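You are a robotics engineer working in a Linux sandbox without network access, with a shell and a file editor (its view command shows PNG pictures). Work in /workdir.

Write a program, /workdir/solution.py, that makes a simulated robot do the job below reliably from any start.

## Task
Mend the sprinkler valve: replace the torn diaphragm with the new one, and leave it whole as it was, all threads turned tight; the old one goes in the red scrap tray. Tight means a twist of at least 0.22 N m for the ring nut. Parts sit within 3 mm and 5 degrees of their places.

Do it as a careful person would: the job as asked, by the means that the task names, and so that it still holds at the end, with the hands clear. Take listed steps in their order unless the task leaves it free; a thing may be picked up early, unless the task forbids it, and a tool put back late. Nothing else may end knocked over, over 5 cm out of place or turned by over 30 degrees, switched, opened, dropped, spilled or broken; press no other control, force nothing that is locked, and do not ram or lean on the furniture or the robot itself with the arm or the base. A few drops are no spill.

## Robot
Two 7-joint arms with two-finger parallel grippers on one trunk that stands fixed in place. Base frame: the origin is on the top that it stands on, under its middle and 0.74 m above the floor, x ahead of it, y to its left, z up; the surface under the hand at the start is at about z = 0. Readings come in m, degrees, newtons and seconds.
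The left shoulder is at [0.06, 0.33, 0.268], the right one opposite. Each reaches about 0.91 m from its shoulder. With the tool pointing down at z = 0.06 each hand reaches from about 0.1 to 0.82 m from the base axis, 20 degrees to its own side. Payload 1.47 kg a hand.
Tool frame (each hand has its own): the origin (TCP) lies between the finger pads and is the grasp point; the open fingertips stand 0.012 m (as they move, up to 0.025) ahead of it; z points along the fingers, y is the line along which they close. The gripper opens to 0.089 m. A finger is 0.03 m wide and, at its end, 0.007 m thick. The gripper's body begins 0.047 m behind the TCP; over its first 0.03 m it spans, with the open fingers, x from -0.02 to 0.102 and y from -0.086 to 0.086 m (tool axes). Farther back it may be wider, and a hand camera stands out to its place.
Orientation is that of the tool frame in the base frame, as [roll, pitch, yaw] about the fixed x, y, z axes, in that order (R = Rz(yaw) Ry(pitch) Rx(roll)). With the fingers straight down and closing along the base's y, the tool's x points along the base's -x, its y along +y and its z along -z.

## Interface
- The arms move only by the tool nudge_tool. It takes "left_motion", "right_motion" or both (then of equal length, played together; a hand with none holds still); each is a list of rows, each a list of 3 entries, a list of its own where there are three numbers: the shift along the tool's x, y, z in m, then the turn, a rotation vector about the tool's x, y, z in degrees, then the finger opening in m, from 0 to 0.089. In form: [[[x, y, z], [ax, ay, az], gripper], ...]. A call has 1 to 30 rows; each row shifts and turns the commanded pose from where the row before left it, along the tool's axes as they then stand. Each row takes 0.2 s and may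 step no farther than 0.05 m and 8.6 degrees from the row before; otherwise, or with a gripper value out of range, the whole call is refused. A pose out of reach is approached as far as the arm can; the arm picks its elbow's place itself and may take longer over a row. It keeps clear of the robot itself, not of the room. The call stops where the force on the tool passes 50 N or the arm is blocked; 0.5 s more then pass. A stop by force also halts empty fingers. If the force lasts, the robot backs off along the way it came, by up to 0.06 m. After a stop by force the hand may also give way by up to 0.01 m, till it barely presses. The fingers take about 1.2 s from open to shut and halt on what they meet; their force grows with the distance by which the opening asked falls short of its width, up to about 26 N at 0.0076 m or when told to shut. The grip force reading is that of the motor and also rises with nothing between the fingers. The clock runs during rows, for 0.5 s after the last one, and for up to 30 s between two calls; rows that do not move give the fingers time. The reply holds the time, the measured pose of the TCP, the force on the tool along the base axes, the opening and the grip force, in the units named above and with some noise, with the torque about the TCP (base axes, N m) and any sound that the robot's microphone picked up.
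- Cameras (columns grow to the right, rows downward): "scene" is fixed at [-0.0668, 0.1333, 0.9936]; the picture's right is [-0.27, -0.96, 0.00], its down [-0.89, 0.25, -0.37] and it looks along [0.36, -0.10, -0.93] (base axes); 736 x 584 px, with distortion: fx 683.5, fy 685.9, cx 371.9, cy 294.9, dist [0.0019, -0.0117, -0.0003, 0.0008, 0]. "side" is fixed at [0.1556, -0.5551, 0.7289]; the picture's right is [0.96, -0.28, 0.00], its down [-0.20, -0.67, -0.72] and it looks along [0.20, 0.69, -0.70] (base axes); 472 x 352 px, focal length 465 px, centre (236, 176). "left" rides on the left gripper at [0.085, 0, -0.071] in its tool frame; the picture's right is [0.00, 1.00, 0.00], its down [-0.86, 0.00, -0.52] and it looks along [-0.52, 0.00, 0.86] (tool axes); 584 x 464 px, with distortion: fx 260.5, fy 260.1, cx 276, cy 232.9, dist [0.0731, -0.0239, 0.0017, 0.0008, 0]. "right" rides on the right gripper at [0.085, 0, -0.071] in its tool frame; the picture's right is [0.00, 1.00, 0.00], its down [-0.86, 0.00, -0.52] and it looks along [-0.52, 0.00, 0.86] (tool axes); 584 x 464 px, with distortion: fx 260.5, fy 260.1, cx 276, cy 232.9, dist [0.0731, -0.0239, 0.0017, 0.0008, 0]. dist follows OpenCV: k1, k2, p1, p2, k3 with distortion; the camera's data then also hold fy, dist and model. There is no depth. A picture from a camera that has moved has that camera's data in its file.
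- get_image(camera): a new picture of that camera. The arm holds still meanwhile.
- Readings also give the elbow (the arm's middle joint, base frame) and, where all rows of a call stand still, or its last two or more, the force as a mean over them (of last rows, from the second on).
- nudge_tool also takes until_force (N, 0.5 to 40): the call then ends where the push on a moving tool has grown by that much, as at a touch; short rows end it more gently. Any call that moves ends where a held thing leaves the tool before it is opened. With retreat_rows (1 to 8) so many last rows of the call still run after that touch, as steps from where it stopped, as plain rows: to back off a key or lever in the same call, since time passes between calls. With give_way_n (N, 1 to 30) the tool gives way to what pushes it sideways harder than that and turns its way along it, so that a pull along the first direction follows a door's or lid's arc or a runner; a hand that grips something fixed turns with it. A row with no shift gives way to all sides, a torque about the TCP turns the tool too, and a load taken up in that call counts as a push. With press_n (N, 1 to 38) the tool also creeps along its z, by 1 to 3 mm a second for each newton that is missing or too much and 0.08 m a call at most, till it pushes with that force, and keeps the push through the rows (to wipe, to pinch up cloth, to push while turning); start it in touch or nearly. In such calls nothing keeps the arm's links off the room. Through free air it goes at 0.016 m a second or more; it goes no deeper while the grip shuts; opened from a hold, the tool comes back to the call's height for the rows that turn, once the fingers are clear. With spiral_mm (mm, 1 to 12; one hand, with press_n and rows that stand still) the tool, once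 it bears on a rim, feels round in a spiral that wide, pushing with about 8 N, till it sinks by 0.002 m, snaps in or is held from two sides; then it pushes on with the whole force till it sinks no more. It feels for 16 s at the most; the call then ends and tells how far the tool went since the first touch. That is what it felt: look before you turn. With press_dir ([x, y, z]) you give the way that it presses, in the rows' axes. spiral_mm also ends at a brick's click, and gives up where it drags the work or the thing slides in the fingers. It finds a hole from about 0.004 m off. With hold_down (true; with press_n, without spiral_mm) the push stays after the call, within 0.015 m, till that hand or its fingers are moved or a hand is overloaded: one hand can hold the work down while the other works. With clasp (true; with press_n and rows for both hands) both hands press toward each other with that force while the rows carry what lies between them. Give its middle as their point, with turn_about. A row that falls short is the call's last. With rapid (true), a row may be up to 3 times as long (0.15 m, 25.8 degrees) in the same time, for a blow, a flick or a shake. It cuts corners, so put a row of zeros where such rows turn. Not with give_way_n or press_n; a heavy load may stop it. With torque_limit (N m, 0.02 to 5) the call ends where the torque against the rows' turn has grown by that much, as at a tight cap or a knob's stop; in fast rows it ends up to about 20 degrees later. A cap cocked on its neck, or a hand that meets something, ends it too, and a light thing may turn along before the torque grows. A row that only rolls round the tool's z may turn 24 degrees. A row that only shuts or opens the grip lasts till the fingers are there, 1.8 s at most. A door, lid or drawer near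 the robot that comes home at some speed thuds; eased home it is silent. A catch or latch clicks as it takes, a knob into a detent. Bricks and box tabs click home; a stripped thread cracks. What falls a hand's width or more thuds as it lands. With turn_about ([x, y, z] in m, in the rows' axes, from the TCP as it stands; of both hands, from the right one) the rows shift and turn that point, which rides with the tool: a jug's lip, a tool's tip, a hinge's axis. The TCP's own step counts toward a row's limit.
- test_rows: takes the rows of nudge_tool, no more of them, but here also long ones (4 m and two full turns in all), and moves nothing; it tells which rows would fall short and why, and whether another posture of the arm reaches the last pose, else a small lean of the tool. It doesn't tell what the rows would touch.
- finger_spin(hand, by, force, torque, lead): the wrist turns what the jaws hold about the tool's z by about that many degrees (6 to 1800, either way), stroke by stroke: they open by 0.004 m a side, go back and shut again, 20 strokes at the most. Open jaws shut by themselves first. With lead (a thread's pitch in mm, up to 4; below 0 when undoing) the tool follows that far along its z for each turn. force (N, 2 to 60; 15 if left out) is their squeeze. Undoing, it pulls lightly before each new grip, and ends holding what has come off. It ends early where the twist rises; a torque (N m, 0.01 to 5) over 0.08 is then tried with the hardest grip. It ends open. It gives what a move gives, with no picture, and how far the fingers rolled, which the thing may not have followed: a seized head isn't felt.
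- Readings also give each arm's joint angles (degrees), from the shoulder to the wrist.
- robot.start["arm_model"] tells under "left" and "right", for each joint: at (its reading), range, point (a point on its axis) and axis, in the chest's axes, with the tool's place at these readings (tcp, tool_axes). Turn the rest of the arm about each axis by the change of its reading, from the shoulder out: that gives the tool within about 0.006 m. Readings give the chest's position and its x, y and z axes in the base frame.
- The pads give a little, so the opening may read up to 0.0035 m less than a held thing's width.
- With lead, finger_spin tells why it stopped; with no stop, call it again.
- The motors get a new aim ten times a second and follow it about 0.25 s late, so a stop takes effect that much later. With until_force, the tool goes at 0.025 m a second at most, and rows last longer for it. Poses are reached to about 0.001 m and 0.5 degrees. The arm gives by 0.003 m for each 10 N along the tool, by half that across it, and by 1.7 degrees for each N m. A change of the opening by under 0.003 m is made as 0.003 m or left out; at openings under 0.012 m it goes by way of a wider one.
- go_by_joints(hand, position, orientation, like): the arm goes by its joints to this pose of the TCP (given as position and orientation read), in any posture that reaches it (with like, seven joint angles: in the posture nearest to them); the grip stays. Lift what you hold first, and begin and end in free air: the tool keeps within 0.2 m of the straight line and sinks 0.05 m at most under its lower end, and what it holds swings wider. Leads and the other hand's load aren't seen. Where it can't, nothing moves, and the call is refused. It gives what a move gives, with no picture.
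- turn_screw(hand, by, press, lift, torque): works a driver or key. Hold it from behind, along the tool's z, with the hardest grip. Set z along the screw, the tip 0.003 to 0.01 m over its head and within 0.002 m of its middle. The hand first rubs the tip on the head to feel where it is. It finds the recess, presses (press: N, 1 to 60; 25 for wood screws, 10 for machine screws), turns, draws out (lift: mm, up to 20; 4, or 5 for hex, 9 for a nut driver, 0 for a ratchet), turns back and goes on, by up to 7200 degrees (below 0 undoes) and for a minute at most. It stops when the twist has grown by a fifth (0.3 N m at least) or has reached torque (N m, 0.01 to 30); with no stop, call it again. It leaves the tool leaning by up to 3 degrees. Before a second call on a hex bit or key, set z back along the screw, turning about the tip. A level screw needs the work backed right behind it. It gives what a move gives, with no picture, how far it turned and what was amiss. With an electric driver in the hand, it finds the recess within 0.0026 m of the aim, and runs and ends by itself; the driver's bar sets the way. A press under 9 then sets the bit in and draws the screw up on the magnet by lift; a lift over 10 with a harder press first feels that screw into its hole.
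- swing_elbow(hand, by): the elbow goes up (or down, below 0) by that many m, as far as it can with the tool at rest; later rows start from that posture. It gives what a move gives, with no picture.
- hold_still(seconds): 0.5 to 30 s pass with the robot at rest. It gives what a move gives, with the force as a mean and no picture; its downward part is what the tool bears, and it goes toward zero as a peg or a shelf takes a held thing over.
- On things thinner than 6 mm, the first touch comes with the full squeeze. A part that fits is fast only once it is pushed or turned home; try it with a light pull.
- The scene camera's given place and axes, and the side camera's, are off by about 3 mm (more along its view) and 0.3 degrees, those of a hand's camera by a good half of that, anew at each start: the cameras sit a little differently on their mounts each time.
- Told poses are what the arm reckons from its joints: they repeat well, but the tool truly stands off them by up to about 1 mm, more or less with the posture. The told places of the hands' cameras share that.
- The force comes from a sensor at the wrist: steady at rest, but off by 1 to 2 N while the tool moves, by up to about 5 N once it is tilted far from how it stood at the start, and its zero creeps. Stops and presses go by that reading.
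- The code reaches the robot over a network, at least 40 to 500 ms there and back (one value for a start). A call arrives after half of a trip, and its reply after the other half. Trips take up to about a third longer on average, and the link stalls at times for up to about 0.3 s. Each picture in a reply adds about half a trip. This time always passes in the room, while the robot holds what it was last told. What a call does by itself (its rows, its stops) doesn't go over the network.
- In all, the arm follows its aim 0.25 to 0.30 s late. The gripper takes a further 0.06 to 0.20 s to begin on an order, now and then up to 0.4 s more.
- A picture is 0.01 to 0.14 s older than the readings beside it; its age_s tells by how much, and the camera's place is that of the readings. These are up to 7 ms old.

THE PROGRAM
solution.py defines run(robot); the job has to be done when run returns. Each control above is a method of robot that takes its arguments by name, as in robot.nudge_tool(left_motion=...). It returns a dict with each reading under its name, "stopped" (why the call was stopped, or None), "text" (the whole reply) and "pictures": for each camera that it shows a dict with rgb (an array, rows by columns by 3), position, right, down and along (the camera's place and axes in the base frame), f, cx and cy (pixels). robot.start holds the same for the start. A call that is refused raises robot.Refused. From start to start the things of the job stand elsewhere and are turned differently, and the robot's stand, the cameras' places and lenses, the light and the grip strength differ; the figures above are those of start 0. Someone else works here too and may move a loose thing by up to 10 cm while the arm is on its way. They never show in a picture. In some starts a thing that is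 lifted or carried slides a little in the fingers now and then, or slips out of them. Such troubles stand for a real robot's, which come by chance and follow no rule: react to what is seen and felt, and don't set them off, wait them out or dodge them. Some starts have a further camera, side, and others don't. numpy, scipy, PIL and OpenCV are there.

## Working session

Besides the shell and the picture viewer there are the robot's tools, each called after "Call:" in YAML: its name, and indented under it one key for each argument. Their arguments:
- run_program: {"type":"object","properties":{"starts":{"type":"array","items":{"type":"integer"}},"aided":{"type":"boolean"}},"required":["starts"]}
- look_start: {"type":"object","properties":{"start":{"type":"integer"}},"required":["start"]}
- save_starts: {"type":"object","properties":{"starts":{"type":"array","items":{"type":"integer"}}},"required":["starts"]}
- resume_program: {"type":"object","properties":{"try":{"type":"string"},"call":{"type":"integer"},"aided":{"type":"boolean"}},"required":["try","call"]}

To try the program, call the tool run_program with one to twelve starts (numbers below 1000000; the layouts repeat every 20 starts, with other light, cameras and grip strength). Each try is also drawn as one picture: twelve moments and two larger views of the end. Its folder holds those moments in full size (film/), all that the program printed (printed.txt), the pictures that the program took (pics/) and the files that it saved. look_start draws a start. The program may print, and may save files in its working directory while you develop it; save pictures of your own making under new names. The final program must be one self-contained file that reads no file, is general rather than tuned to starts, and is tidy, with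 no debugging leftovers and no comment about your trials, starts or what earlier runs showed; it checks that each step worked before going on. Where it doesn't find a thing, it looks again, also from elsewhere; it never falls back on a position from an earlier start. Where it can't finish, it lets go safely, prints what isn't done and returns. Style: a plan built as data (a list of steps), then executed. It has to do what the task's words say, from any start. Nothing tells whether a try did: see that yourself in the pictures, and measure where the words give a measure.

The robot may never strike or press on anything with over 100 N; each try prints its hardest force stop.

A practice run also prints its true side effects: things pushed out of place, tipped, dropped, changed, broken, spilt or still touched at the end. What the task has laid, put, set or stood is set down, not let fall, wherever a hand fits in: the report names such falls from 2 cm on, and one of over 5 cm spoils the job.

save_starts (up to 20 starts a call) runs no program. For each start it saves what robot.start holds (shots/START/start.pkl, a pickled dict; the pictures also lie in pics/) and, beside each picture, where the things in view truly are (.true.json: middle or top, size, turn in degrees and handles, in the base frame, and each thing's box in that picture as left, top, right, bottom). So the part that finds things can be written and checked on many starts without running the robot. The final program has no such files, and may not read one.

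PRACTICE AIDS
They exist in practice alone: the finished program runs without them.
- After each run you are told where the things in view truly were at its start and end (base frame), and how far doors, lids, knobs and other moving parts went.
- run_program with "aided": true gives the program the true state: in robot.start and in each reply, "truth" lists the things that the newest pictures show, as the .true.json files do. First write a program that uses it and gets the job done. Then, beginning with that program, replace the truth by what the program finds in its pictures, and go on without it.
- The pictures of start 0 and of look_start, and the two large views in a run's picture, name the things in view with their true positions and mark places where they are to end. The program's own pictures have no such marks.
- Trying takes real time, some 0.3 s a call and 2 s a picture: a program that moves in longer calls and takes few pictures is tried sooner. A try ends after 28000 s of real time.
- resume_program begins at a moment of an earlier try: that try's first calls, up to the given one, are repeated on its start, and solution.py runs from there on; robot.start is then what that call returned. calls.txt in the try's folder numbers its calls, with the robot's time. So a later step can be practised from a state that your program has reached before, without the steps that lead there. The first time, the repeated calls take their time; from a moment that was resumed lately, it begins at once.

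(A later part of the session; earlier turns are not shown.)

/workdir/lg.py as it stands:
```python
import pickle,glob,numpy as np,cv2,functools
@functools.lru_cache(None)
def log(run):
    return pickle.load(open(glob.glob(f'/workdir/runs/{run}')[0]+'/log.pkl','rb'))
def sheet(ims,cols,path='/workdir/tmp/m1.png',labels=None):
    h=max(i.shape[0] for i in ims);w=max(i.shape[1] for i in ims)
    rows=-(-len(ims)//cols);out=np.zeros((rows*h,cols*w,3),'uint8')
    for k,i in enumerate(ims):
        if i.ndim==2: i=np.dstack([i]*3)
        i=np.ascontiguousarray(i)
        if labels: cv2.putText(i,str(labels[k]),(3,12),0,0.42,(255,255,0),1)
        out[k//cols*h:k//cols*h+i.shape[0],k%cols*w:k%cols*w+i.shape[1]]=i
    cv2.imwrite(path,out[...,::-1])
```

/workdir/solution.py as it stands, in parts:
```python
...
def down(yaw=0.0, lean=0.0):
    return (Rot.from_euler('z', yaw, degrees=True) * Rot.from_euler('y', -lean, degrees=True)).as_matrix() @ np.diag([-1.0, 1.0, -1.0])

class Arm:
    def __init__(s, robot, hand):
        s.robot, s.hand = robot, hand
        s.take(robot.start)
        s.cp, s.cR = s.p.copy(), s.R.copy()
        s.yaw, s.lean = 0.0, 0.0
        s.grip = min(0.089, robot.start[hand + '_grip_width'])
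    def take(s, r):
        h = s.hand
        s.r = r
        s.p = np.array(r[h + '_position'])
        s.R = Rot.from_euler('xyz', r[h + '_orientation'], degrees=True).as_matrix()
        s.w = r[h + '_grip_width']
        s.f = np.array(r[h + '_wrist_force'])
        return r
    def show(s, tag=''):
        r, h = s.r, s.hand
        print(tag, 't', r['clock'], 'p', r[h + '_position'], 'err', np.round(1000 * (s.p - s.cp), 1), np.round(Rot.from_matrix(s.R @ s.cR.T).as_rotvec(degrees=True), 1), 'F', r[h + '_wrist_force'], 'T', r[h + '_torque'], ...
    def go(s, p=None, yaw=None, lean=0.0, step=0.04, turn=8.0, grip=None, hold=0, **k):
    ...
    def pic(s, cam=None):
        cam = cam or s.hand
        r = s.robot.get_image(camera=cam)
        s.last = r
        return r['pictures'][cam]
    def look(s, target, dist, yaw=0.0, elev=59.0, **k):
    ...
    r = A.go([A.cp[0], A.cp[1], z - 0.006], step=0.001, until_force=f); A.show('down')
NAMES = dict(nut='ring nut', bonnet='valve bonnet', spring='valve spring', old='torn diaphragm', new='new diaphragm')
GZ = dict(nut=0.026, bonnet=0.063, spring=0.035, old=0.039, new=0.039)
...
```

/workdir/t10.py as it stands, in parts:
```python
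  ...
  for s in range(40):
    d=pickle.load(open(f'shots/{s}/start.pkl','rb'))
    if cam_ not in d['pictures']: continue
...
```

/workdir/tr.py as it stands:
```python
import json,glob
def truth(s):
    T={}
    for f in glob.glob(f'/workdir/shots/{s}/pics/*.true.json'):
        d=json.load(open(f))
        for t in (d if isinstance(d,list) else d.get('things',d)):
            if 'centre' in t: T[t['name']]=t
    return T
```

View /workdir/tmp/m1.png

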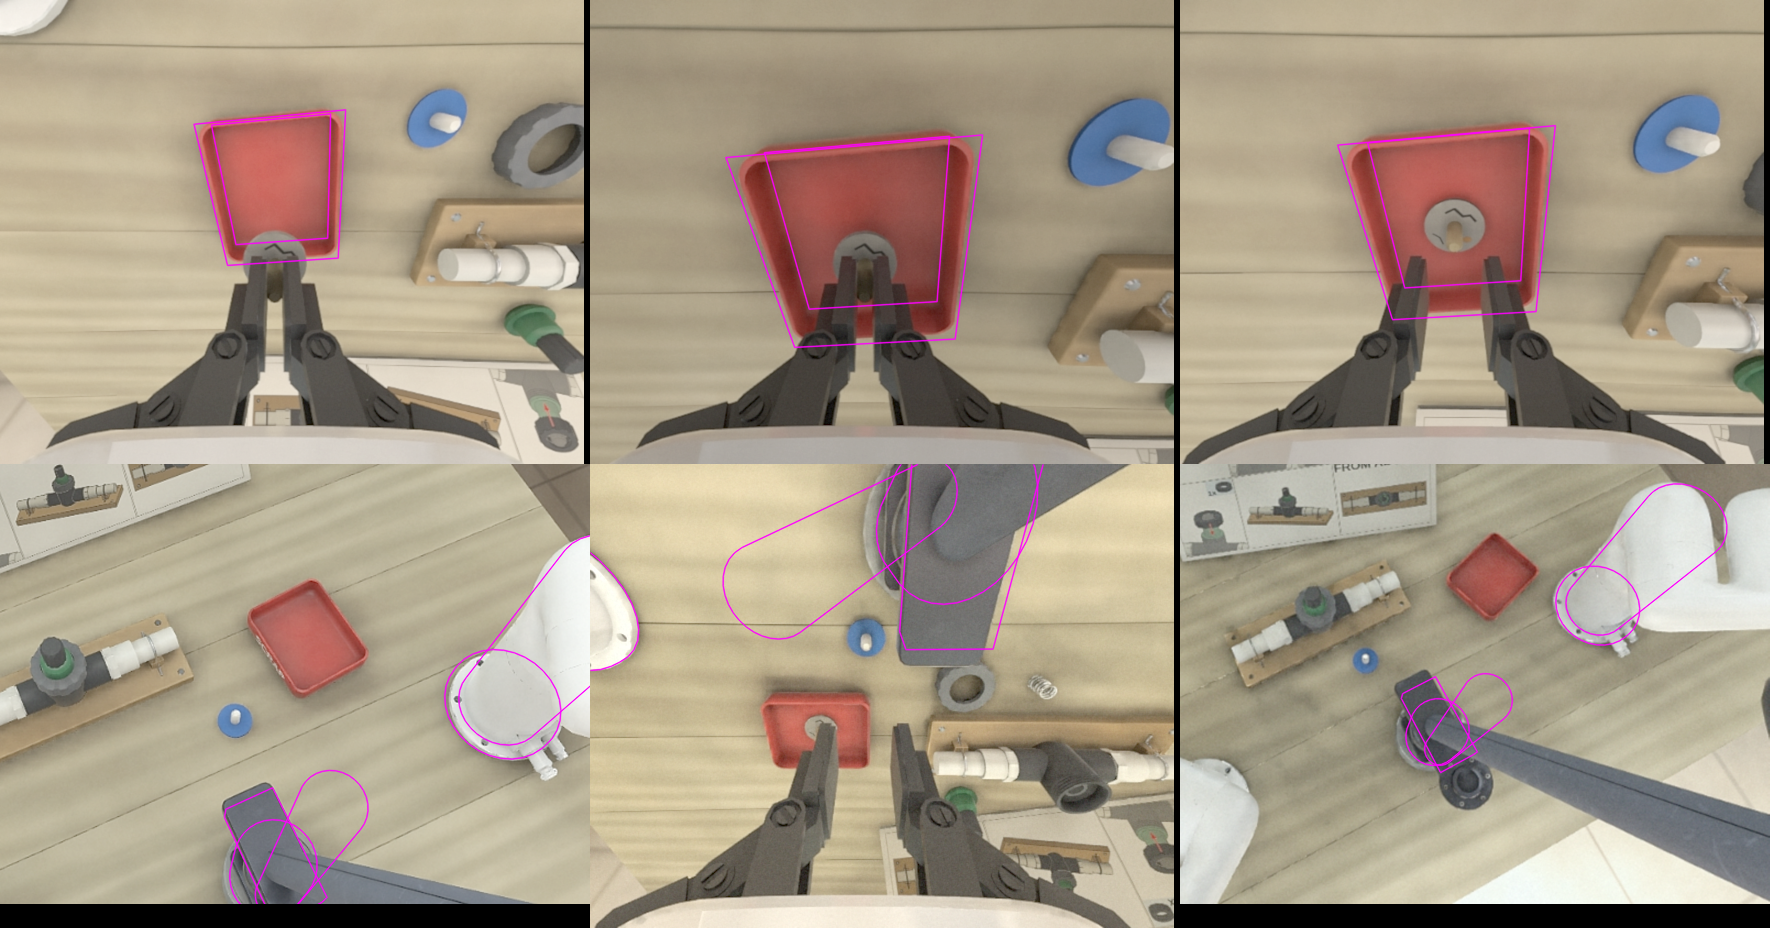

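```bash
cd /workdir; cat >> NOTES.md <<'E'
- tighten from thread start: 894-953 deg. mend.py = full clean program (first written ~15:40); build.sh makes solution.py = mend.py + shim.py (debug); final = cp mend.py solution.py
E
cat > mend.py <<'E'
"""Mend the sprinkler valve: swap the torn diaphragm for the new one and close the valve tight.

Things are found by matching the outlines of simple solids to the colours in the pictures.
The valve's axis is then felt with the fingers, which also calibrates the hand's camera.
Lengths are in metres and angles in degrees.
"""
import math
from dataclasses import dataclass, field
from typing import NamedTuple

import cv2
import numpy as np
from scipy.spatial.transform import Rotation

PLAN = [
    ("survey", None),
    ("centre_on_valve", None),
    ("unscrew", "ring nut"),
    ("set_aside", "ring nut"),
    ("set_aside", "bonnet"),
    ("set_aside", "spring"),
    ("scrap", "torn diaphragm"),
    ("insert", "new diaphragm"),
    ("insert", "spring"),
    ("insert", "bonnet"),
    ("screw_on", "ring nut"),
    ("withdraw", None),
]
ATTEMPTS = 8

UP = np.array([0.0, 0.0, 1.0])
FLAT = np.array([1.0, 1.0, 0.0])
PITCH = 0.003
TIGHT = 0.4
NUT_TIGHT_AT = 0.072
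TRAY_FLOOR = 0.004
SHOULDERS = {"left": np.array([0.06, 0.33, 0.0]), "right": np.array([0.06, -0.33, 0.0])}


class Retry(Exception):
    """The step did not work and is to be begun again."""


class GiveUp(Exception):
    """The job cannot be finished."""


# ---------------------------------------------------------------------------------------------
# Shapes: lists of (material, corners of a convex solid), from the foot upward.

def turn(axis, degrees):
    return Rotation.from_euler(axis, degrees, degrees=True).as_matrix()


def drum(radius, low, high, top_radius=None):
    a = np.linspace(0, 2 * np.pi, 32, endpoint=False)
    return np.vstack([np.column_stack([r * np.cos(a), r * np.sin(a), np.full_like(a, z)])
                      for r, z in ((radius, low), (top_radius or radius, high))])


def pipe(radius, half_length):
    return drum(radius, -half_length, half_length)[:, [0, 2, 1]] + 0.037 * UP


def box(xs, ys, zs):
    return np.array([[x, y, z] for x in xs for y in ys for z in zs])


def posed(shape, place, axes=np.eye(3)):
    return [(material, corners @ axes.T + place) for material, corners in shape]


def corners_of(shape):
    return np.vstack([corners for _, corners in shape])


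def diaphragm(disc, stem):
    return [(disc, drum(0.019, 0.0005, 0.004)), (stem, drum(0.0048, 0.004, 0.0245))]


BODY = [("board", box((-0.045, 0.045), (-0.14, 0.14), (0.0, 0.012))), ("white", pipe(0.0155, 0.13)),
        ("dark", pipe(0.018, 0.05)), ("dark", drum(0.0245, 0.025, 0.081))]
NUT = [("grey", drum(0.029, 0.001, 0.0172)), ("any", drum(0.016, 0.0152, 0.0152))]
BONNET = [("green", drum(0.0235, 0.006, 0.009)), ("green", drum(0.016, 0.009, 0.026)),
          ("green", drum(0.016, 0.026, 0.032, 0.0115)), ("dark", drum(0.0115, 0.032, 0.0595))]
SPRING = [("coil", drum(0.008, -0.0005, 0.0245))]
TRAY = [("red", np.vstack([drum(0.011, 0.0, 0.024) + at for at in box((-0.048, 0.048), (-0.038, 0.038), (0,))]))]
VALVE_TOP = posed(NUT[:1], NUT_TIGHT_AT * UP) + posed(BONNET[1:], 0.075 * UP)
ROBOT = [("any", corners) for corners in
         [drum(0.052, 0.0, 0.06), box((-0.06, 0.067), (-0.026, 0.026), (0.08, 0.115)),
          box((-0.09, 0.015), (-0.03, 0.03), (0.1, 0.25))]
         + [drum(r, 0.0, h) + at for r, h in ((0.064, 0.02), (0.05, 0.25)) for at in SHOULDERS.values()]]


def fingertip(opening):
    """How far the fingertips stand ahead of the TCP."""
    return 0.012 + 0.013 * math.sqrt(max(0.0, 1 - (opening / 0.089) ** 2))


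def fingers(opening):
    tip, half = fingertip(opening), opening / 2
    shape = []
    for side in (-1, 1):
        end = box((-0.015, 0.015), (side * half, side * (half + 0.007)), (tip,))
        knuckle = box((-0.015, 0.015), (side * half, side * (half + 0.02)), (tip - 0.04,))
        root = box((-0.018, 0.018), (side * 0.01, side * (0.055 + 0.7 * half)), (-0.047,))
        shape += [("any", np.vstack([end, knuckle])), ("any", np.vstack([knuckle, root]))]
    return shape


def gripper_points(opening):
    """Points that fill the gripper, in the tool's axes."""
    def blend(count):
        return np.column_stack([np.linspace(1, 0, count), np.linspace(0, 1, count)])
    body = np.kron(np.kron(blend(9), blend(12)), blend(2)) @ box((-0.03, 0.105), (-0.086, 0.086), (-0.08, -0.045))
    weights = np.kron(np.kron(blend(6), blend(4)), blend(4))
    return np.vstack([body] + [weights @ corners for _, corners in fingers(opening)])


@dataclass
class Thing:
    shape: list
    colour: str                 # the material by which it is spotted
    round: bool = True
    tips: float = 0.0           # height of the fingertips over its foot in a grip
    width: float = 0.0          # its width there
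    opening: float = 0.0        # how wide the fingers open around it
    seat: float = 0.0           # height of its foot when it is put into the valve
    seated: bool = False
    place: np.ndarray = None    # its foot, as last known
    axes: np.ndarray = field(default_factory=lambda: np.eye(3))
    lost: bool = True
    heading: float = None       # the hand's heading when it was set down

    def solids(self):
        return posed(self.shape, self.place, self.axes)


def job_things():
    return {
        "valve": Thing(BODY + VALVE_TOP, "green", round=False),
        "tray": Thing(TRAY, "red", round=False),
        "ring nut": Thing(NUT, "grey", tips=0.0045, width=0.0587, opening=0.075, seat=0.080, seated=True),
        "bonnet": Thing(BONNET, "green", tips=0.0385, width=0.024, opening=0.042, seat=0.075, seated=True),
        "spring": Thing(SPRING, "coil", tips=0.0105, width=0.0158, opening=0.032, seat=0.074, seated=True),
        "torn diaphragm": Thing(diaphragm("worn", "any"), "worn", tips=0.014, width=0.0084, opening=0.026,
                                seat=0.070, seated=True),
        "new diaphragm": Thing(diaphragm("blue", "white"), "blue", tips=0.014, width=0.0084, opening=0.026,
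                               seat=0.070),
    }


# ---------------------------------------------------------------------------------------------
# Seeing

def ramp(value, zero, one):
    return np.clip((value - zero) / (one - zero), 0.0, 1.0)


def blur(image, sigma):
    return cv2.GaussianBlur(image, (0, 0), sigma)


def window(image, low, high):
    """The part of an image between two pixel corners, zero outside it."""
    shift = np.float32([[1, 0, -low[0]], [0, 1, -low[1]]])
    return cv2.warpAffine(image, shift, tuple(map(int, high - low)), flags=cv2.INTER_NEAREST)


def materials(rgb, seen):
    """How much each pixel looks like each material, judged against the colour of the table's wood."""
    log = np.log(blur(np.float32(rgb), 0.7) + 6)
    tone = np.dstack([log[..., 0] - log[..., 1], log[..., 2] - log[..., 1], log.mean(axis=2)])
    sample = tone[::4, ::4][seen[::4, ::4] > 0]
    wood = np.array([0.09, -0.3, 0.0])
    for width in (0.1, 0.06, 0.04, 0.03, 0.03):
        weight = np.exp(-np.sum((sample - wood)[:, :2] ** 2, axis=1) / (2 * width ** 2)) + 1e-12
        wood = weight @ sample / weight.sum()
    red, blue, light = np.moveaxis(tone - np.float32(wood), 2, 0)
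    cool, green = blue - red, -blue - red
    looks = {"blue": ramp(cool, 0.45, 1.1), "green": ramp(green, 0.05, 0.45), "red": ramp(red, 0.25, 0.65)}
    plain = 1 - np.maximum.reduce(list(looks.values()))
    pale = ramp(cool, 0.05, 0.22) * plain
    ground = blur(cv2.morphologyEx(blur(cool, 1.5), cv2.MORPH_OPEN, np.ones((41, 41))), 3)
    looks.update(board=ramp(-cool, 0.05, 0.18) * plain,
                 white=pale * ramp(light, -0.25, 0.15),
                 dark=np.maximum(pale * ramp(light, 0.15, -0.15), plain * ramp(light, -0.6, -1.0)),
                 grey=ramp(cool, 0.03, 0.3) * plain * ramp(light, 0.3, 0.05),
                 worn=ramp(cool, 0.03, 0.18) * plain,
                 coil=ramp(cool - ground, 0.03, 0.15) * plain,
                 wood=ramp(abs(cool), 0.14, 0.08) * ramp(abs(green), 0.14, 0.08) * ramp(light, -1.0, -0.7))
    return looks


class View:
    """One picture with its camera. `shift` corrects the camera's told place."""

    def __init__(self, picture, shift=0.0, gripper=None):
        self.eye = np.array(picture["position"]) + shift
        self.axes = np.array([picture["right"], picture["down"], picture["along"]])
        self.focal = np.array([picture["f"], picture.get("fy", picture["f"])])
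        self.centre = np.array([picture["cx"], picture["cy"]])
        self.dist = picture.get("dist", np.zeros(5))
        self.size = np.array(picture["rgb"].shape[1::-1])
        self.clear = np.ones(self.size[::-1], np.float32)
        if gripper:
            self.clear[int(0.9 * self.size[1]):] = 0
            self.clear *= 1 - self.covered(gripper)
        self.seen = self.clear
        self.looks = materials(picture["rgb"], self.clear)

    def project(self, points):
        local = (points - self.eye) @ self.axes.T
        flat = np.clip(local[..., :2] / np.maximum(local[..., 2:], 1e-3), -3.0, 3.0)
        x, y = flat[..., 0], flat[..., 1]
        k1, k2, p1, p2, k3 = self.dist
        rr = np.minimum(x * x + y * y, 2.2)
        scale = 1 + rr * (k1 + rr * (k2 + rr * k3))
        bent = [x * scale + 2 * p1 * x * y + p2 * (rr + 2 * x * x), y * scale + 2 * p2 * x * y + p1 * (rr + 2 * y * y)]
        return np.stack(bent, axis=-1) * self.focal + self.centre

    def covered(self, solids):
        mask = np.zeros(self.size[::-1], np.uint8)
        for _, corners in solids:
            if np.all((corners - self.eye) @ self.axes[2] > 0):
                cv2.fillConvexPoly(mask, cv2.convexHull(np.int32(self.project(corners))), 1)
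        return cv2.dilate(mask, np.ones((5, 5)))

    def ignore(self, solids):
        self.seen = self.clear * (1 - self.covered(solids))

    def sample(self, material, points):
        """How much the picture looks like the material at these points; zero where they are not seen."""
        image = np.float32(self.seen * self.looks.get(material, 1.0))
        pixels = np.float32(self.project(points)).reshape(len(points), -1, 2)
        return cv2.remap(image, pixels, None, cv2.INTER_LINEAR).reshape(points.shape[:-1])

    def share(self, material, place, radius):
        """The share of a circle, as far as it is seen, that shows the material."""
        circle = drum(radius, 0.0, 0.0) + place
        return self.sample(material, circle).sum() / max(self.sample("any", circle).sum(), 8.0)

    def match(self, solids, reach, edge):
        """Slide the solids' outlines over the picture. Gives the best level shift and its quality, 0 to 1."""
        middle = corners_of(solids).mean(axis=0)
        pixel = self.project(middle)
        if np.any(pixel < 0) or np.any(pixel > self.size) or np.linalg.norm(middle - self.eye) < 0.07:
            return np.zeros(3), 0.0
        per_metre = (self.project(middle + 0.001 * np.eye(3)[:2]) - pixel).T / 0.001
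        scale = np.abs(per_metre).sum(axis=1).max()
        sigma, slack = max(1.2, edge * scale), int(reach * scale) + 2
        pixels = self.project(corners_of(solids))
        low, high = np.int32(pixels.min(axis=0) - 3 * sigma), np.int32(pixels.max(axis=0) + 3 * sigma)
        names = sorted({material for material, _ in solids})
        canvas = np.zeros(3 * (high - low)[::-1], np.uint8)
        for material, corners in solids:
            hull = cv2.convexHull(np.int32(16 * (3 * (self.project(corners) - low) + 1)))
            cv2.fillConvexPoly(canvas, hull, names.index(material) + 1, shift=4)
        seen, around = window(self.seen, low, high), window(self.seen, low - slack, high + slack)
        response, whole, shown = 0.0, 1e-9, 0.0
        for label, material in enumerate(names, 1):
            if material in self.looks:
                mask = cv2.resize(np.float32(canvas == label), seen.shape[::-1], interpolation=cv2.INTER_AREA)
                mask = blur(mask, 0.8)
                kernel = mask - blur(mask, sigma)
                whole, shown = whole + np.sum(kernel * mask), shown + np.sum(kernel * mask * seen)
                area = window(self.looks[material], low - slack, high + slack) * around
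                response = response + cv2.matchTemplate(area, kernel * seen, cv2.TM_CCORR)
        row, column = np.unravel_index(np.argmax(response[1:-1, 1:-1]), (2 * slack - 1,) * 2)
        peak = response[row:row + 3, column:column + 3]
        fine = [np.clip((c - a) / max(2 * (2 * b - a - c), 1e-9), -1, 1) for a, b, c in (peak[1], peak[:, 1])]
        shift = np.linalg.solve(per_metre, np.array([column, row]) + 1 - slack + fine)
        return np.append(shift, 0.0), float(peak[1, 1] / max(shown, 0.5 * whole))

    def fit(self, shape, place, axes=np.eye(3), reach=0.008):
        """The best match near a place, as (quality, place, axes)."""
        for reach, edge in ((reach, 0.003), (0.002, 0.0015)):
            shift, quality = self.match(posed(shape, place, axes), reach, edge)
            place = place + shift
        return quality, place, axes

    def search(self, thing, zone):
        """The good matches for a thing, as (quality, place, axes), in a zone (a mask over the table's grid)."""
        height = np.mean([corners[:, 2].max() for material, corners in thing.shape if material == thing.colour])
        hits = GRID[zone & (self.sample(thing.colour, GRID + height * UP) > 0.45)]
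        turns = [np.eye(3)] if thing.round else [turn("z", angle) for angle in range(0, 180, 15)]
        rough = []
        for seed in np.unique(np.round(hits / 0.025), axis=0) * 0.025:
            for axes in turns:
                shift, quality = self.match(posed(thing.shape, seed, axes), 0.018, 0.004)
                rough.append((quality, seed + shift, axes))
        found = []
        for quality, place, axes in sorted(rough, key=lambda match: -match[0]):
            if quality > 0.25 and all(np.linalg.norm(place - other[1]) > 0.02 for other in found):
                best = self.fit(thing.shape, place, axes)
                for angle in () if thing.round else (6, -6, 3, -3, 1.5, -1.5):
                    other = self.fit(thing.shape, best[1], turn("z", angle) @ best[2])
                    best = other if other[0] > best[0] else best
                found.append(best)
        return found


# ---------------------------------------------------------------------------------------------
# The table as a map

CELL = 0.004
GRID = np.stack(np.meshgrid(np.arange(-0.12, 0.76, CELL), np.arange(-0.62, 0.62, CELL), [0.0], indexing="ij"), -1)[:, :, 0]


def cell(points):
    index = np.clip(np.round((points[..., :2] - GRID[0, 0, :2]) / CELL), 0, np.array(GRID.shape[:2]) - 1).astype(int)
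    return index[..., 0], index[..., 1]


def disc(radius):
    return cv2.getStructuringElement(cv2.MORPH_ELLIPSE, (2 * round(radius / CELL) + 1,) * 2)


def depth_inside(mask):
    return cv2.distanceTransform(np.uint8(mask), cv2.DIST_L2, 5) * CELL


def distance_from(place):
    return np.linalg.norm((GRID - place) * FLAT, axis=2)


def relief(solids):
    heights = np.zeros(GRID.shape[:2], np.float32)
    for _, corners in sorted(solids, key=lambda solid: solid[1][:, 2].max()):
        outline = cv2.convexHull(np.int32(np.column_stack(cell(corners)[::-1])))
        cv2.fillConvexPoly(heights, outline, float(corners[:, 2].max()) + 0.005)
    return heights


def lowest(heights, points, pose):
    """The lowest height of the TCP, over the pose's place, at which points on the tool clear the heights."""
    offsets = points @ pose.axes().T
    return float(np.max(heights[cell(offsets + pose.place)] - offsets[:, 2]))


class Table:
    """Where the table has been seen bare. Whatever else stands there counts as a steep, tall obstacle."""

    def __init__(self):
        self.bare = np.zeros(GRID.shape[:2], bool)
        self.top = self.bare

    def add(self, view, solids):
        view.ignore([])
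        self.bare |= (view.sample("wood", GRID) > 0.5) & (distance_from(view.eye) < 1.5 * view.eye[2])
        self.bare |= cv2.dilate(relief(solids), disc(0.012)) > 0
        joined = cv2.morphologyEx(np.uint8(self.bare), cv2.MORPH_CLOSE, disc(0.008))
        joined = cv2.morphologyEx(joined, cv2.MORPH_OPEN, disc(0.008))
        _, labels = cv2.connectedComponents(joined)
        self.top = labels == 1 + np.argmax(np.append(np.bincount(labels.ravel())[1:], 0))

    def heights(self, solids, margin):
        unknown = np.minimum(2.7 * depth_inside(~self.top), 0.275)
        return cv2.dilate(np.maximum(unknown, relief(solids)), disc(margin))


# ---------------------------------------------------------------------------------------------
# Moving

class Pose(NamedTuple):
    """A pose of the TCP. The heading is the way to the hand's camera; with no lean the fingers point down."""
    place: np.ndarray
    heading: float
    lean: float = 0.0

    def axes(self):
        return turn("z", self.heading) @ turn("y", self.lean) @ np.diag([1.0, -1.0, -1.0])

    def at(self, height):
        return self._replace(place=self.place * FLAT + height * UP)

    def raised(self, rise):
        return self._replace(place=self.place + rise * UP)


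def between(start, end, step, swing):
    count = max(1, math.ceil(np.linalg.norm(end.place - start.place) / step),
                math.ceil((abs(end.heading - start.heading) + abs(end.lean - start.lean)) / swing))
    return [Pose(*(a + (b - a) * i / count for a, b in zip(start, end))) for i in range(1, count + 1)]


def through(start, route, step, swing):
    return [pose for a, b in zip([start] + route, route) for pose in between(a, b, step, swing)]


class Hand:
    """One arm. It keeps track of the commanded pose, since the rows are steps from there."""

    def __init__(self, robot, name):
        self.robot, self.name = robot, name
        self.side = 1 if name == "left" else -1
        self.camera_shift = np.zeros(3)
        self.load = None            # the thing in the fingers
        self.load_foot = None       # its foot, in the tool's axes
        self.read(robot.start)
        self.opening = min(self.width, 0.089)
        self.pose = Pose(self.place, self.outward(self.place) + self.side * robot.start[name + "_joint angles"][6])
        self.aim_where_it_is()

    def read(self, reply):
        self.place = np.array(reply[self.name + "_position"])
        self.axes = Rotation.from_euler("xyz", reply[self.name + "_orientation"], degrees=True).as_matrix()
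        self.width = reply[self.name + "_grip_width"]
        self.force = np.array(reply[self.name + "_wrist_force"])
        return reply

    def aim_where_it_is(self):
        heading = math.degrees(math.atan2(self.axes[0, 1], -self.axes[1, 1]))
        heading += 360 * round((self.pose.heading - heading) / 360)
        self.pose, self.aim_axes = Pose(self.place, heading, self.pose.lean), self.axes

    def outward(self, place):
        """The heading at a place that leaves the wrist's last joint in the middle of its range."""
        x, y, _ = place - SHOULDERS[self.name]
        return math.degrees(math.atan2(y, x))

    def headings(self, place, liked=None):
        """The headings that the wrist allows at a place, beginning with the one that is liked."""
        outward = self.outward(place)
        liked = outward + np.clip((self.pose.heading if liked is None else liked) - outward, -135, 135)
        allowed = [liked + angle for angle in range(-300, 301, 15) if abs(liked + angle - outward) < 166]
        return sorted(allowed, key=lambda heading: abs(heading - liked) + 360 * (abs(heading - outward) > 140))

    def rows(self, poses):
        rows, place, axes = [], self.pose.place, self.aim_axes
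        for pose in poses:
            spin = Rotation.from_matrix(axes.T @ pose.axes()).as_rotvec(degrees=True)
            rows.append([(axes.T @ (pose.place - place)).tolist(), spin.tolist(), self.opening])
            place, axes = pose.place, pose.axes()
        return {self.name + "_motion": rows}

    def reaches(self, route):
        return "every row is in reach" in self.robot.test_rows(**self.rows(through(self.pose, route, 1.0, 120)))["text"]

    def follow(self, route, step=0.035, swing=8.0, **limits):
        """Move through the poses. Tells whether one of the limits ended the move."""
        poses = through(self.pose, route, step, swing)
        for first in range(0, len(poses), 30):
            part = poses[first:first + 30]
            stopped = self.read(self.robot.nudge_tool(**self.rows(part), **limits))["stopped"]
            self.pose, self.aim_axes = part[-1], part[-1].axes()
            miss = Rotation.from_matrix(self.axes @ self.aim_axes.T).as_rotvec()
            short = np.linalg.norm(self.place - self.pose.place) > 0.008 or np.linalg.norm(miss) > 0.1
            if stopped or short:
                self.pose = min(part, key=lambda pose: np.linalg.norm(pose.axes() - self.axes))
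                self.aim_where_it_is()
            self.check_load()
            if stopped and limits:
                return True
            if stopped or short:
                raise Retry("the arm did not get where it was sent")
        if not limits:
            self.pose = self.pose._replace(place=self.pose.place + 0.35 * (self.place - self.pose.place))
            self.aim_axes = Rotation.from_rotvec(0.35 * miss).as_matrix() @ self.aim_axes
        return False

    def lower(self, goal):
        """Go gently down onto a pose until something bears. Gives how far above the pose that was."""
        for _ in range(2):
            self.follow([goal.at(self.pose.place[2]), goal.raised(-0.004)], step=0.002, until_force=4)
            gap = self.place[2] - goal.place[2]
            if gap < 0.002:
                break
        return gap

    def set_opening(self, opening):
        if opening != self.opening:
            self.opening = opening
            self.read(self.robot.nudge_tool(**{self.name + "_motion": [[[0, 0, 0], [0, 0, 0], opening]]}))

    def holds(self, thing):
        return abs(self.width - thing.width) < 0.003

    def grip(self, thing):
        self.set_opening(0.0)
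        return self.holds(thing)

    def load_pose(self):
        return self.place + self.axes @ self.load_foot

    def check_load(self):
        if self.load and not self.holds(self.load):
            self.load.place, self.load.lost = self.load_pose() * FLAT, True
            self.load = None
            raise Retry("it slipped out of the fingers")

    def points(self, opening):
        """Points on the gripper and on what it holds, in the tool's axes."""
        if not self.load:
            return gripper_points(opening)
        upright = Pose(0, 0, self.pose.lean).axes()
        load = np.vstack([corners_of(self.load.shape), np.zeros(3)]) @ upright + self.load_foot
        return np.vstack([gripper_points(opening), load])

    def view(self):
        picture = self.robot.get_image(camera=self.name)["pictures"][self.name]
        gripper = posed(fingers(self.width), self.place, self.axes)
        if self.load:
            gripper += posed(self.load.shape, self.load_pose())
        return View(picture, self.axes @ self.camera_shift, gripper)


# ---------------------------------------------------------------------------------------------
# The job

class Job:
    def __init__(self, robot):
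        self.robot = robot
        self.things = job_things()
        self.valve, self.tray, self.nut = (self.things[name] for name in ("valve", "tray", "ring nut"))
        self.table = Table()
        self.hands = [Hand(robot, name) for name in SHOULDERS]
        self.main = self.hand = self.hands[0]
        self.stroke = None          # the headings between which the main hand turns the nut
        self.thread = 0.0           # how far the nut turned until it came off

    # What stands where

    def solids(self, without=None):
        known = [thing for thing in self.things.values() if not thing.lost and thing is not without
                 and thing is not self.hand.load]
        return ROBOT + [solid for thing in known for solid in thing.solids()]

    def put_valve_at(self, place):
        self.valve.shape, self.valve.place = BODY, place
        for part in self.things.values():
            if part.seated:
                part.place, part.lost = place + (NUT_TIGHT_AT if part is self.nut else part.seat) * UP, False

    def spot(self, thing, view):
        """Find a thing on the table in a picture, and note its place."""
        view.ignore(self.solids(without=thing))
        near = thing.place is not None
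        zone = distance_from(thing.place) < 0.25 if near else distance_from(np.array([0.25, 0, 0])) < 0.5
        radius = np.linalg.norm(corners_of(thing.shape) * FLAT, axis=1).max() + 0.012
        best = 0.0
        for quality, place, axes in view.search(thing, zone & self.table.top if near else zone):
            wood = view.share("wood", place, radius)
            if quality > 0.45 and wood > (0.6 if thing.colour == "coil" else 0.25) and quality * (1 + wood) > best:
                best, thing.place, thing.axes = quality * (1 + wood), place, axes
        thing.lost = not best
        self.table.add(view, self.solids())
        return not thing.lost

    def scene(self):
        return View(self.robot.get_image(camera="scene")["pictures"]["scene"])

    def views_around(self, place):
        """Pictures of a place and its surroundings, from more and more viewpoints."""
        hand = self.hand
        for away, angle in ((0.0, 0), (0.0, 120), (0.0, 240), (0.12, 0), (0.12, 120), (0.12, 240)):
            over = place * FLAT + turn("z", angle) @ [away, 0, 0] + (0.24 + away) * UP
            liked = hand.outward(over) + (hand.pose.heading + bool(angle) * 120 - hand.outward(over) + 180) % 360 - 180
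            if self.approach([Pose(over, heading) for heading in hand.headings(over, liked)[:4]], 0.0, 0.089):
                yield hand.view()
        self.rest(hand)
        yield self.scene()

    def seek(self, thing):
        if not any(self.spot(thing, view) for view in self.views_around(thing.place)):
            raise GiveUp("it is nowhere to be seen")

    # Getting there

    def rest(self, hand):
        place = np.array([0.28, 0.5 * hand.side, 0.4])
        twist = np.clip(hand.pose.heading - hand.outward(hand.pose.place), -90, 90)
        if hand.place[2] < 0.3:
            hand.follow([hand.pose.at(0.33)])
        hand.follow([Pose(place, hand.outward(place) + twist)])

    def use(self, hand):
        if hand is not self.hand:
            self.rest(self.hand)
            self.hand = hand

    def with_room(self, goals, opening, without=None):
        """Those poses at which the gripper fits: first the roomy ones, from which its camera sees the work."""
        points = gripper_points(opening)
        sight = np.linspace([0.015, 0.0, 0.022], [0.085, 0.0, -0.071], 12)
        tight, roomy = (self.table.heights(self.solids(without), margin) for margin in (0.004, 0.016))
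        fitting = [goal for goal in goals if lowest(tight, points, goal) <= goal.place[2]]
        return sorted(fitting, key=lambda goal: lowest(roomy, np.vstack([points, sight]), goal) > goal.place[2])

    def approach(self, goals, hover, opening):
        """Travel over all obstacles to above the first goal that the arm can reach, and give that goal."""
        hand = self.hand
        heights, points = self.table.heights(self.solids(), 0.012), hand.points(opening)
        for goal in goals:
            middle = (hand.pose.place + goal.place) / 2
            detour = goal._replace(place=np.array([max(middle[0], 0.26), middle[1], 0.0]))
            above = goal.at(max(goal.place[2] + hover, lowest(heights, points, goal) + 0.012))
            for way in ([goal], [detour, goal]):
                floors = [lowest(heights, points, pose) + 0.018 for pose in through(hand.pose, way, 0.01, 10)]
                height = max(floors + [above.place[2]])
                route = [hand.pose.at(max(height, hand.pose.place[2]))] + [pose.at(height) for pose in way]
                if hand.reaches(route + [goal]):
                    if height > hand.pose.place[2] + 0.002:
                        hand.follow(route[:1], step=0.02)
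                    if not hand.load:
                        hand.opening = opening
                    hand.follow(route[1:])
                    hand.follow([above], step=0.025)
                    return goal
        return None

    def grip_pose(self, part, heading, lean=0.0):
        tips = part.place + max(part.tips, 0.003 + 0.015 * abs(math.sin(math.radians(lean)))) * UP
        return Pose(tips - fingertip(part.width) * Pose(0, heading, lean).axes()[:, 2], heading, lean)

    def put_pose(self, place, heading):
        axes = Pose(0, heading, self.hand.pose.lean).axes()
        return Pose(place - axes @ self.hand.load_foot, heading, self.hand.pose.lean)

    # Taking and putting

    def take(self, part):
        """Get a part into the fingers and lift it a little."""
        if self.hand.load is part:
            return
        if part.lost:
            self.seek(part)
        goal = self.reach_into_valve(part) if part.seated else self.reach_for(part)
        hand = self.hand
        if not hand.grip(part):
            hand.set_opening(part.opening)
            hand.follow([goal.raised(0.05)], step=0.01)
            part.seated, part.lost = False, True
            raise Retry("the fingers did not close on it")
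        hand.load, hand.load_foot = part, hand.axes.T @ (part.place - hand.place) * [1, 0, 1]
        part.seated = False
        hand.follow([hand.pose.raised(0.03)], step=0.005)

    def reach_into_valve(self, part):
        self.use(self.main)
        goal = self.approach([self.grip_pose(part, self.stroke[0])], 0.02, part.opening)
        if not goal or self.hand.follow([goal], step=0.003, until_force=6):
            raise Retry("the fingers did not get down around it")
        return goal

    def reach_for(self, part):
        """Bring the open fingers down around a part on the table, looking again on the way."""
        for hand in sorted(self.hands, key=lambda hand: hand is not self.hand):
            self.use(hand)
            headings = hand.headings(part.place, part.heading)
            goal = self.approach((goal for lean in (0, 20, -20, 32, -32) for goal in self.with_room(
                [self.grip_pose(part, heading, lean) for heading in headings], part.opening, part)), 0.05, part.opening)
            if goal:
                break
        else:
            self.use(self.main)
            part.lost = True
            raise Retry("no hand can get at it")
        expected = part.place
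        if not self.spot(part, hand.view()) or np.linalg.norm(part.place - expected) > 0.006:
            raise Retry("it is not where it was")
        goal = self.grip_pose(part, goal.heading, goal.lean)
        blocked = hand.follow([goal.at(hand.pose.place[2]), goal], step=0.004, until_force=6)
        quality, place, _ = hand.view().fit(part.shape, part.place)
        if blocked or quality < 0.3 or np.linalg.norm(place - part.place) > 0.004:
            hand.follow([goal.raised(0.05)], step=0.01)
            self.spot(part, hand.view())
            raise Retry("it is not between the fingers")
        return goal

    def let_go(self):
        """Open the fingers on a part that has been set down, and rise from it."""
        hand, part = self.hand, self.hand.load
        hand.load = None
        hand.set_opening(part.opening)
        hand.follow([hand.pose.raised(0.045)], step=0.015)

    def free_spots(self, part):
        """Places with room for the part, within easy reach, those near the valve first."""
        radius = np.abs(corners_of(part.shape)[:, 0]).max()
        room = depth_inside(self.table.heights(self.solids(), 0.0) == 0) - radius
        usable = (room > 0.02) & (GRID[..., 0] > 0.1) & (distance_from(np.zeros(3)) > 0.15)
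        for hand in self.hands:
            distance = distance_from(SHOULDERS[hand.name])
            usable &= (distance > 0.26) & (distance < 0.64) if hand in (self.main, self.hand) else distance > 0.2
        cost = np.where(usable, distance_from(self.valve.place) - 4 * np.minimum(room, 0.055), np.inf)
        while np.isfinite(cost.min()):
            place = GRID[np.unravel_index(np.argmin(cost), cost.shape)]
            cost[distance_from(place) < 0.03] = np.inf
            yield place

    def put_down(self, part):
        """Stand the held part on a free spot of the table."""
        hand = self.hand
        goal = self.approach((goal for place in self.free_spots(part) for goal in self.with_room(
            [self.put_pose(place, heading) for heading in hand.headings(place)], part.opening)[:3]), 0.02, part.opening)
        if not goal:
            raise GiveUp("there is no free spot for it")
        if hand.lower(goal) > 0.013:
            self.table.bare &= distance_from(goal.place) > 0.04
            self.table.top = self.table.top & (distance_from(goal.place) > 0.04)
            raise Retry("something is in the way on the table")
        part.place, part.heading = hand.load_pose() * FLAT, goal.heading
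        self.let_go()
        if not self.spot(part, hand.view()):
            raise Retry("it does not stand where it was put")

    # The steps of the plan

    def survey(self):
        """Find the valve, the tray and the new diaphragm, map the table, and choose the hand for the work."""
        def overviews():
            yield View(self.robot.start["pictures"]["scene"])
            for hand in self.hands:
                self.rest(hand)
            yield self.scene()
            for hand in self.hands:
                for x, y, twist in ((0.28, 0.12, 120), (0.28, -0.1, 120), (0.3, -0.1, 20), (0.2, -0.1, -70)):
                    place = np.array([x, y * hand.side, 0.38])
                    route = [Pose(place, hand.outward(place) - hand.side * twist)]
                    if hand.reaches(route):
                        hand.follow(route)
                        yield hand.view()
                self.rest(hand)

        wanted = [self.valve, self.tray, self.things["new diaphragm"]]
        for count, view in enumerate(overviews(), 1):
            for thing in wanted:
                if thing.lost:
                    self.spot(thing, view)
            self.table.add(view, self.solids())
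            if count > 1 and not any(thing.lost for thing in wanted):
                break
        else:
            raise GiveUp("the valve, the tray and the new diaphragm were not all found")
        self.put_valve_at(self.valve.place)

        def ease(hand):
            distances = [np.linalg.norm(thing.place - SHOULDERS[hand.name]) for thing in wanted]
            valve, tray, new = (min(distance - 0.2, 0.75 - distance) for distance in distances)
            return min(valve, tray, max(new, 0.025))

        self.main = self.hand = max(self.hands, key=ease)
        for hand in self.hands:
            if count > 2:
                self.rest(hand)

    def centre_on_valve(self):
        """Look at the valve from two sides, feel its axis by gripping the nut, and calibrate the camera on it."""
        hand, nut = self.hand, self.nut
        outward = hand.outward(nut.place)
        for low, high in ((-112, 112), (-135, 45), (-45, 135), (-70, 70), (-135, -15), (15, 135)):
            sweep = [self.grip_pose(nut, outward + twist) for twist in np.linspace(low, high, 16)]
            if (len(self.with_room([pose.raised(0.02) for pose in sweep], 0.089, nut)) == len(sweep)
                    and hand.reaches([sweep[-1].at(hand.place[2]), sweep[-1], sweep[0]])):
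                break
        else:
            raise GiveUp("there is no room to turn the nut")
        self.stroke = first, last = outward + low, outward + high
        sightings = []
        for heading in (last, first):
            if not self.approach([self.grip_pose(nut, heading)], 0.085, 0.08):
                raise Retry("the hand cannot get over the valve")
            view = hand.view()
            quality, place, _ = view.fit(VALVE_TOP, self.valve.place, reach=0.022)
            if quality < 0.45:
                raise Retry("the valve does not show clearly")
            sightings.append((place[:2], hand.axes[:2, :2]))
            self.table.add(view, self.solids())
        equations = np.vstack([np.hstack([np.eye(2), axes]) for _, axes in sightings])
        axis = np.linalg.solve(equations, np.concatenate([place for place, _ in sightings]))[:2]
        self.put_valve_at(np.append(axis, 0.0))
        touches = []
        for heading in (first + 90, first):
            goal = self.grip_pose(nut, heading)
            hand.follow([goal.at(hand.pose.place[2])], swing=20)
            if hand.follow([goal], step=0.004, until_force=6) or not hand.grip(nut):
                hand.set_opening(0.08)
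                raise Retry("the fingers did not close on the nut")
            touches.append((hand.axes[:2, 1], hand.axes[:2, 1] @ hand.place[:2]))
            hand.set_opening(nut.opening)
        axis = np.linalg.solve(*map(np.array, zip(*touches)))
        self.put_valve_at(np.append(axis, 0.0))
        hand.camera_shift[:2] += np.mean([axes.T @ (axis - place) for place, axes in sightings], axis=0)

    def turn_nut(self, start, end, limit):
        """One stroke on the nut, following its thread. Tells whether the twist reached the limit."""
        hand, nut = self.hand, self.nut
        hand.set_opening(nut.opening)
        hand.follow([self.grip_pose(nut, start)], step=0.004, swing=22, torque_limit=1.0)
        if not hand.grip(nut):
            hand.set_opening(nut.opening)
            raise Retry("the fingers did not close on the nut")
        goal = self.grip_pose(nut, end).raised(PITCH * (end - start) / 360)
        limited = hand.follow([goal], swing=10, torque_limit=limit)
        height = nut.place[2] + PITCH * (hand.pose.heading - start) / 360
        nut.place = self.valve.place + np.clip(height, NUT_TIGHT_AT, nut.seat) * UP
        return limited

    def unscrew(self, nut):
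        """Turn the nut stroke by stroke until it follows a light pull."""
        hand, (first, last) = self.hand, self.stroke
        if not nut.seated:
            return
        if hand.place[2] > 0.12:
            self.reach_into_valve(nut)
        while self.thread < 2400:
            self.turn_nut(first, last, 1.5)
            self.thread += hand.pose.heading - first
            start, weight = hand.pose, hand.force[2]
            held = hand.follow([start.raised(0.004)], step=0.001, until_force=6) or hand.force[2] < weight - 3
            if not held and not hand.follow([start.raised(0.016)], step=0.002, until_force=6):
                hand.load, hand.load_foot = nut, (nut.tips + fingertip(nut.width)) * UP
                nut.seated = False
                return
            hand.follow([start], step=0.002, until_force=20)
        raise GiveUp("the nut does not come off")

    def set_aside(self, part):
        self.take(part)
        self.put_down(part)

    def scrap(self, part):
        """Set a part down in the tray."""
        self.take(part)
        hand, tray = self.hand, self.tray
        if tray.lost:
            self.seek(tray)
        middle = tray.place + TRAY_FLOOR * UP
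        goals = [self.put_pose(middle, heading) for heading in hand.headings(middle)]
        goal = self.approach(self.with_room(goals, part.opening, tray), 0.07, part.opening)
        if not goal:
            self.put_down(part)
            self.use(next(other for other in self.hands if other is not hand))
            raise Retry("this hand cannot reach the tray")
        if not self.spot(tray, hand.view()) or np.linalg.norm((tray.place - middle) * FLAT) > 0.015:
            raise Retry("the tray is not where it was")
        middle = tray.place + TRAY_FLOOR * UP
        goal = self.put_pose(middle, goal.heading)
        hand.follow([goal.raised(0.04)], step=0.02)
        if hand.lower(goal) > 0.013 or hand.view().share("red", middle, 0.028) < 0.8:
            hand.follow([goal.raised(0.07)], step=0.01)
            self.spot(tray, hand.view())
            raise Retry("it did not come down inside the tray")
        part.place = middle
        self.let_go()
        if hand.view().fit(part.shape, middle)[0] < 0.4:
            part.lost = True
            raise Retry("it does not show in the tray")

    def insert(self, part):
        """Put a part in its seat on the valve."""
        self.take(part)
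        if self.hand is not self.main or abs(self.hand.pose.lean) > 1:
            self.put_down(part)
            self.use(self.main)
            raise Retry("it has to be taken anew, straight and by the main hand")
        hand, seat = self.hand, self.valve.place + part.seat * UP
        goal = self.approach([self.put_pose(seat, self.stroke[0])], 0.02, part.opening)
        if not goal:
            raise Retry("the hand cannot get over the valve")
        if abs(hand.lower(goal)) > 0.0025:
            hand.follow([goal.raised(0.04)], step=0.005)
            self.put_down(part)
            raise Retry("it did not sink into its seat")
        part.place, part.seated = seat, True
        self.let_go()

    def screw_on(self, nut):
        """Set the nut on its thread and turn it until the wrist feels that it is tight."""
        self.insert(nut)
        hand, (first, last) = self.hand, self.stroke
        turned = 0.0
        while turned < self.thread + 900:
            limited = self.turn_nut(last, first, 0.25)
            turned += last - hand.pose.heading
            if limited and self.nut_is_tight():
                if turned > 0.5 * self.thread:
                    return
                self.thread = 0.0
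                self.unscrew(nut)
                raise Retry("the nut jammed at the start of its thread")
        hand.set_opening(nut.opening)
        raise Retry("the nut did not take the thread")

    def nut_is_tight(self):
        hand = self.hand
        hand.set_opening(self.nut.opening)
        hand.follow([self.grip_pose(self.nut, np.mean(self.stroke))], swing=22, torque_limit=1.0)
        reply = hand.read(self.robot.finger_spin(hand=hand.name, by=60, force=25, lead=1000 * PITCH, torque=TIGHT))
        hand.aim_where_it_is()
        hand.opening = min(hand.width, 0.089)
        return "rose to the torque" in reply["text"]

    def withdraw(self):
        """Take the hand away, and see that the valve is whole."""
        hand = self.hand
        hand.set_opening(0.08)
        hand.follow([self.grip_pose(self.nut, hand.pose.heading).raised(0.085)], step=0.02)
        quality, place, _ = hand.view().fit(VALVE_TOP, self.valve.place)
        hand.follow([hand.pose.at(0.3)])
        if quality < 0.45 or np.linalg.norm(place - self.valve.place) > 0.003:
            raise GiveUp("the closed valve does not look as it did")

    def let_go_safely(self):
        """Set down whatever is held, open the fingers and rise clear."""
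        for _ in range(3):
            try:
                if self.hand.load:
                    self.put_down(self.hand.load)
            except (Retry, GiveUp, self.robot.Refused):
                continue
        try:
            if self.hand.load:
                self.hand.lower(self.hand.pose.at(0.03))
                self.let_go()
            self.hand.set_opening(max(self.hand.opening, min(self.hand.width + 0.015, 0.089)))
            self.hand.follow([self.hand.pose.at(max(0.3, self.hand.place[2]))])
        except (Retry, self.robot.Refused) as trouble:
            print(f"The hand could not be taken clear: {trouble}")

    def do(self, action, name):
        for _ in range(ATTEMPTS):
            try:
                return getattr(self, action)(*([self.things[name]] if name else []))
            except Retry as trouble:
                reason = trouble
                print(f"{describe(action, name)}: {reason}; trying again")
        raise GiveUp(reason)


def describe(action, name):
    return f"{action.replace('_', ' ')} {name or ''}".strip()


def run(robot):
    job = Job(robot)
    for index, step in enumerate(PLAN):
        try:
            job.do(*step)
        except (GiveUp, robot.Refused) as trouble:
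            job.let_go_safely()
            print(f"Stopped at '{describe(*step)}': {trouble}.")
            print("Not done: " + ", ".join(describe(*rest) for rest in PLAN[index:]) + ".")
            return
    print("The valve is mended and tight, and the torn diaphragm is in the scrap tray.")
E
cat > shim.py <<'E'


# ---- debug shim (not part of the final program)
_clean_run = run
def _r(x, n=4): return np.round(np.array(x, float), n).tolist()
class _Spy:
    def __init__(s, robot):
        s.robot, s.start, s.Refused, s.n, s.clock, s.pics, s.truth = robot, robot.start, robot.Refused, 0, 0, 0, {}
    def __getattr__(s, name):
        f = getattr(s.robot, name)
        def call(**k):
            s.n += 1
            try: r = f(**k)
            except Exception as e:
                print('      #%d %s REFUSED %s' % (s.n, name, e)); raise
            s.clock = r.get('clock', s.clock)
            for t in r.get('truth', []):
                if 'centre' in t: s.truth[t['name']] = t
            if name == 'test_rows':
                if 'every row' not in r['text']: print('      #%d test %s' % (s.n, ' '.join(r['text'].split())[:170]))
            elif name == 'get_image':
                print('      #%d pic %s' % (s.n, k['camera']), [(t['name'][-8:], t['centre'], t['tilt']) for t in r.get('truth', []) if 'centre' in t and t['name'] != 'leaflet'])
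            else:
                h = k.get('hand') or ('left' if 'left_motion' in k else 'right')
                rows = k.get(h + '_motion', [])
                ex = [l for l in r['text'].split('\n') if l.strip() and not l.startswith(('clock', 'left', 'right', 'chest', 'stopped', 'truth'))]
                print('      #%d t%.0f %s %dr %s p%s w%.4f F%s Tz%.2f j4,7 %s %s %s' % (s.n, s.clock, h[0], len(rows), {a: b for a, b in k.items() if 'motion' not in a} or '', r[h + '_position'], r[h + '_grip_width'], r[h + '_wrist_force'], r[h + '_torque'][2], [round(r[h + '_joint angles'][i]) for i in (3, 6)], (r['stopped'] or '')[:75], str(ex)[:300] if ex else ''))
            return r
        return call
def _trace(cls, name, show):
    f = getattr(cls, name)
    def g(self, *a, **k):
        r = f(self, *a, **k); print('   ', name, show(self, r, *a)); return r
    setattr(cls, name, g)
def _name(job, t): return [n for n, x in job.things.items() if x is t][0]
def _setup():
    _trace(Job, 'spot', lambda s, r, t, v: (_name(s, t), r, None if t.place is None else _r(t.place)))
    _trace(Job, 'approach', lambda s, r, *a: r and (s.hand.name, _r(r.place), round(r.heading), round(r.heading - s.hand.outward(r.place)), r.lean))
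    _trace(Hand, 'lower', lambda s, r, g: ('gap %.1f' % (1000 * r), 'xy err', _r(1000 * (s.place - g.place)[:2], 1), 'foot', None if s.load_foot is None else _r(1000 * s.load_foot, 1)))
    _trace(Job, 'centre_on_valve', lambda s, r: (s.main.name, _r(s.valve.place), 'cam', _r(1000 * s.main.camera_shift, 1), _r(s.stroke, 0)))
    fit, search = View.fit, View.search
    def fit2(self, *a, **k):
        r = fit(self, *a, **k)
        if not getattr(self, 'busy', 0): print('    fit Q%.2f' % r[0], _r(r[1]), 'shift', _r(1000 * (r[1] - a[1]), 1))
        return r
    def search2(self, thing, *a):
        self.busy = 1; r = search(self, thing, *a); self.busy = 0
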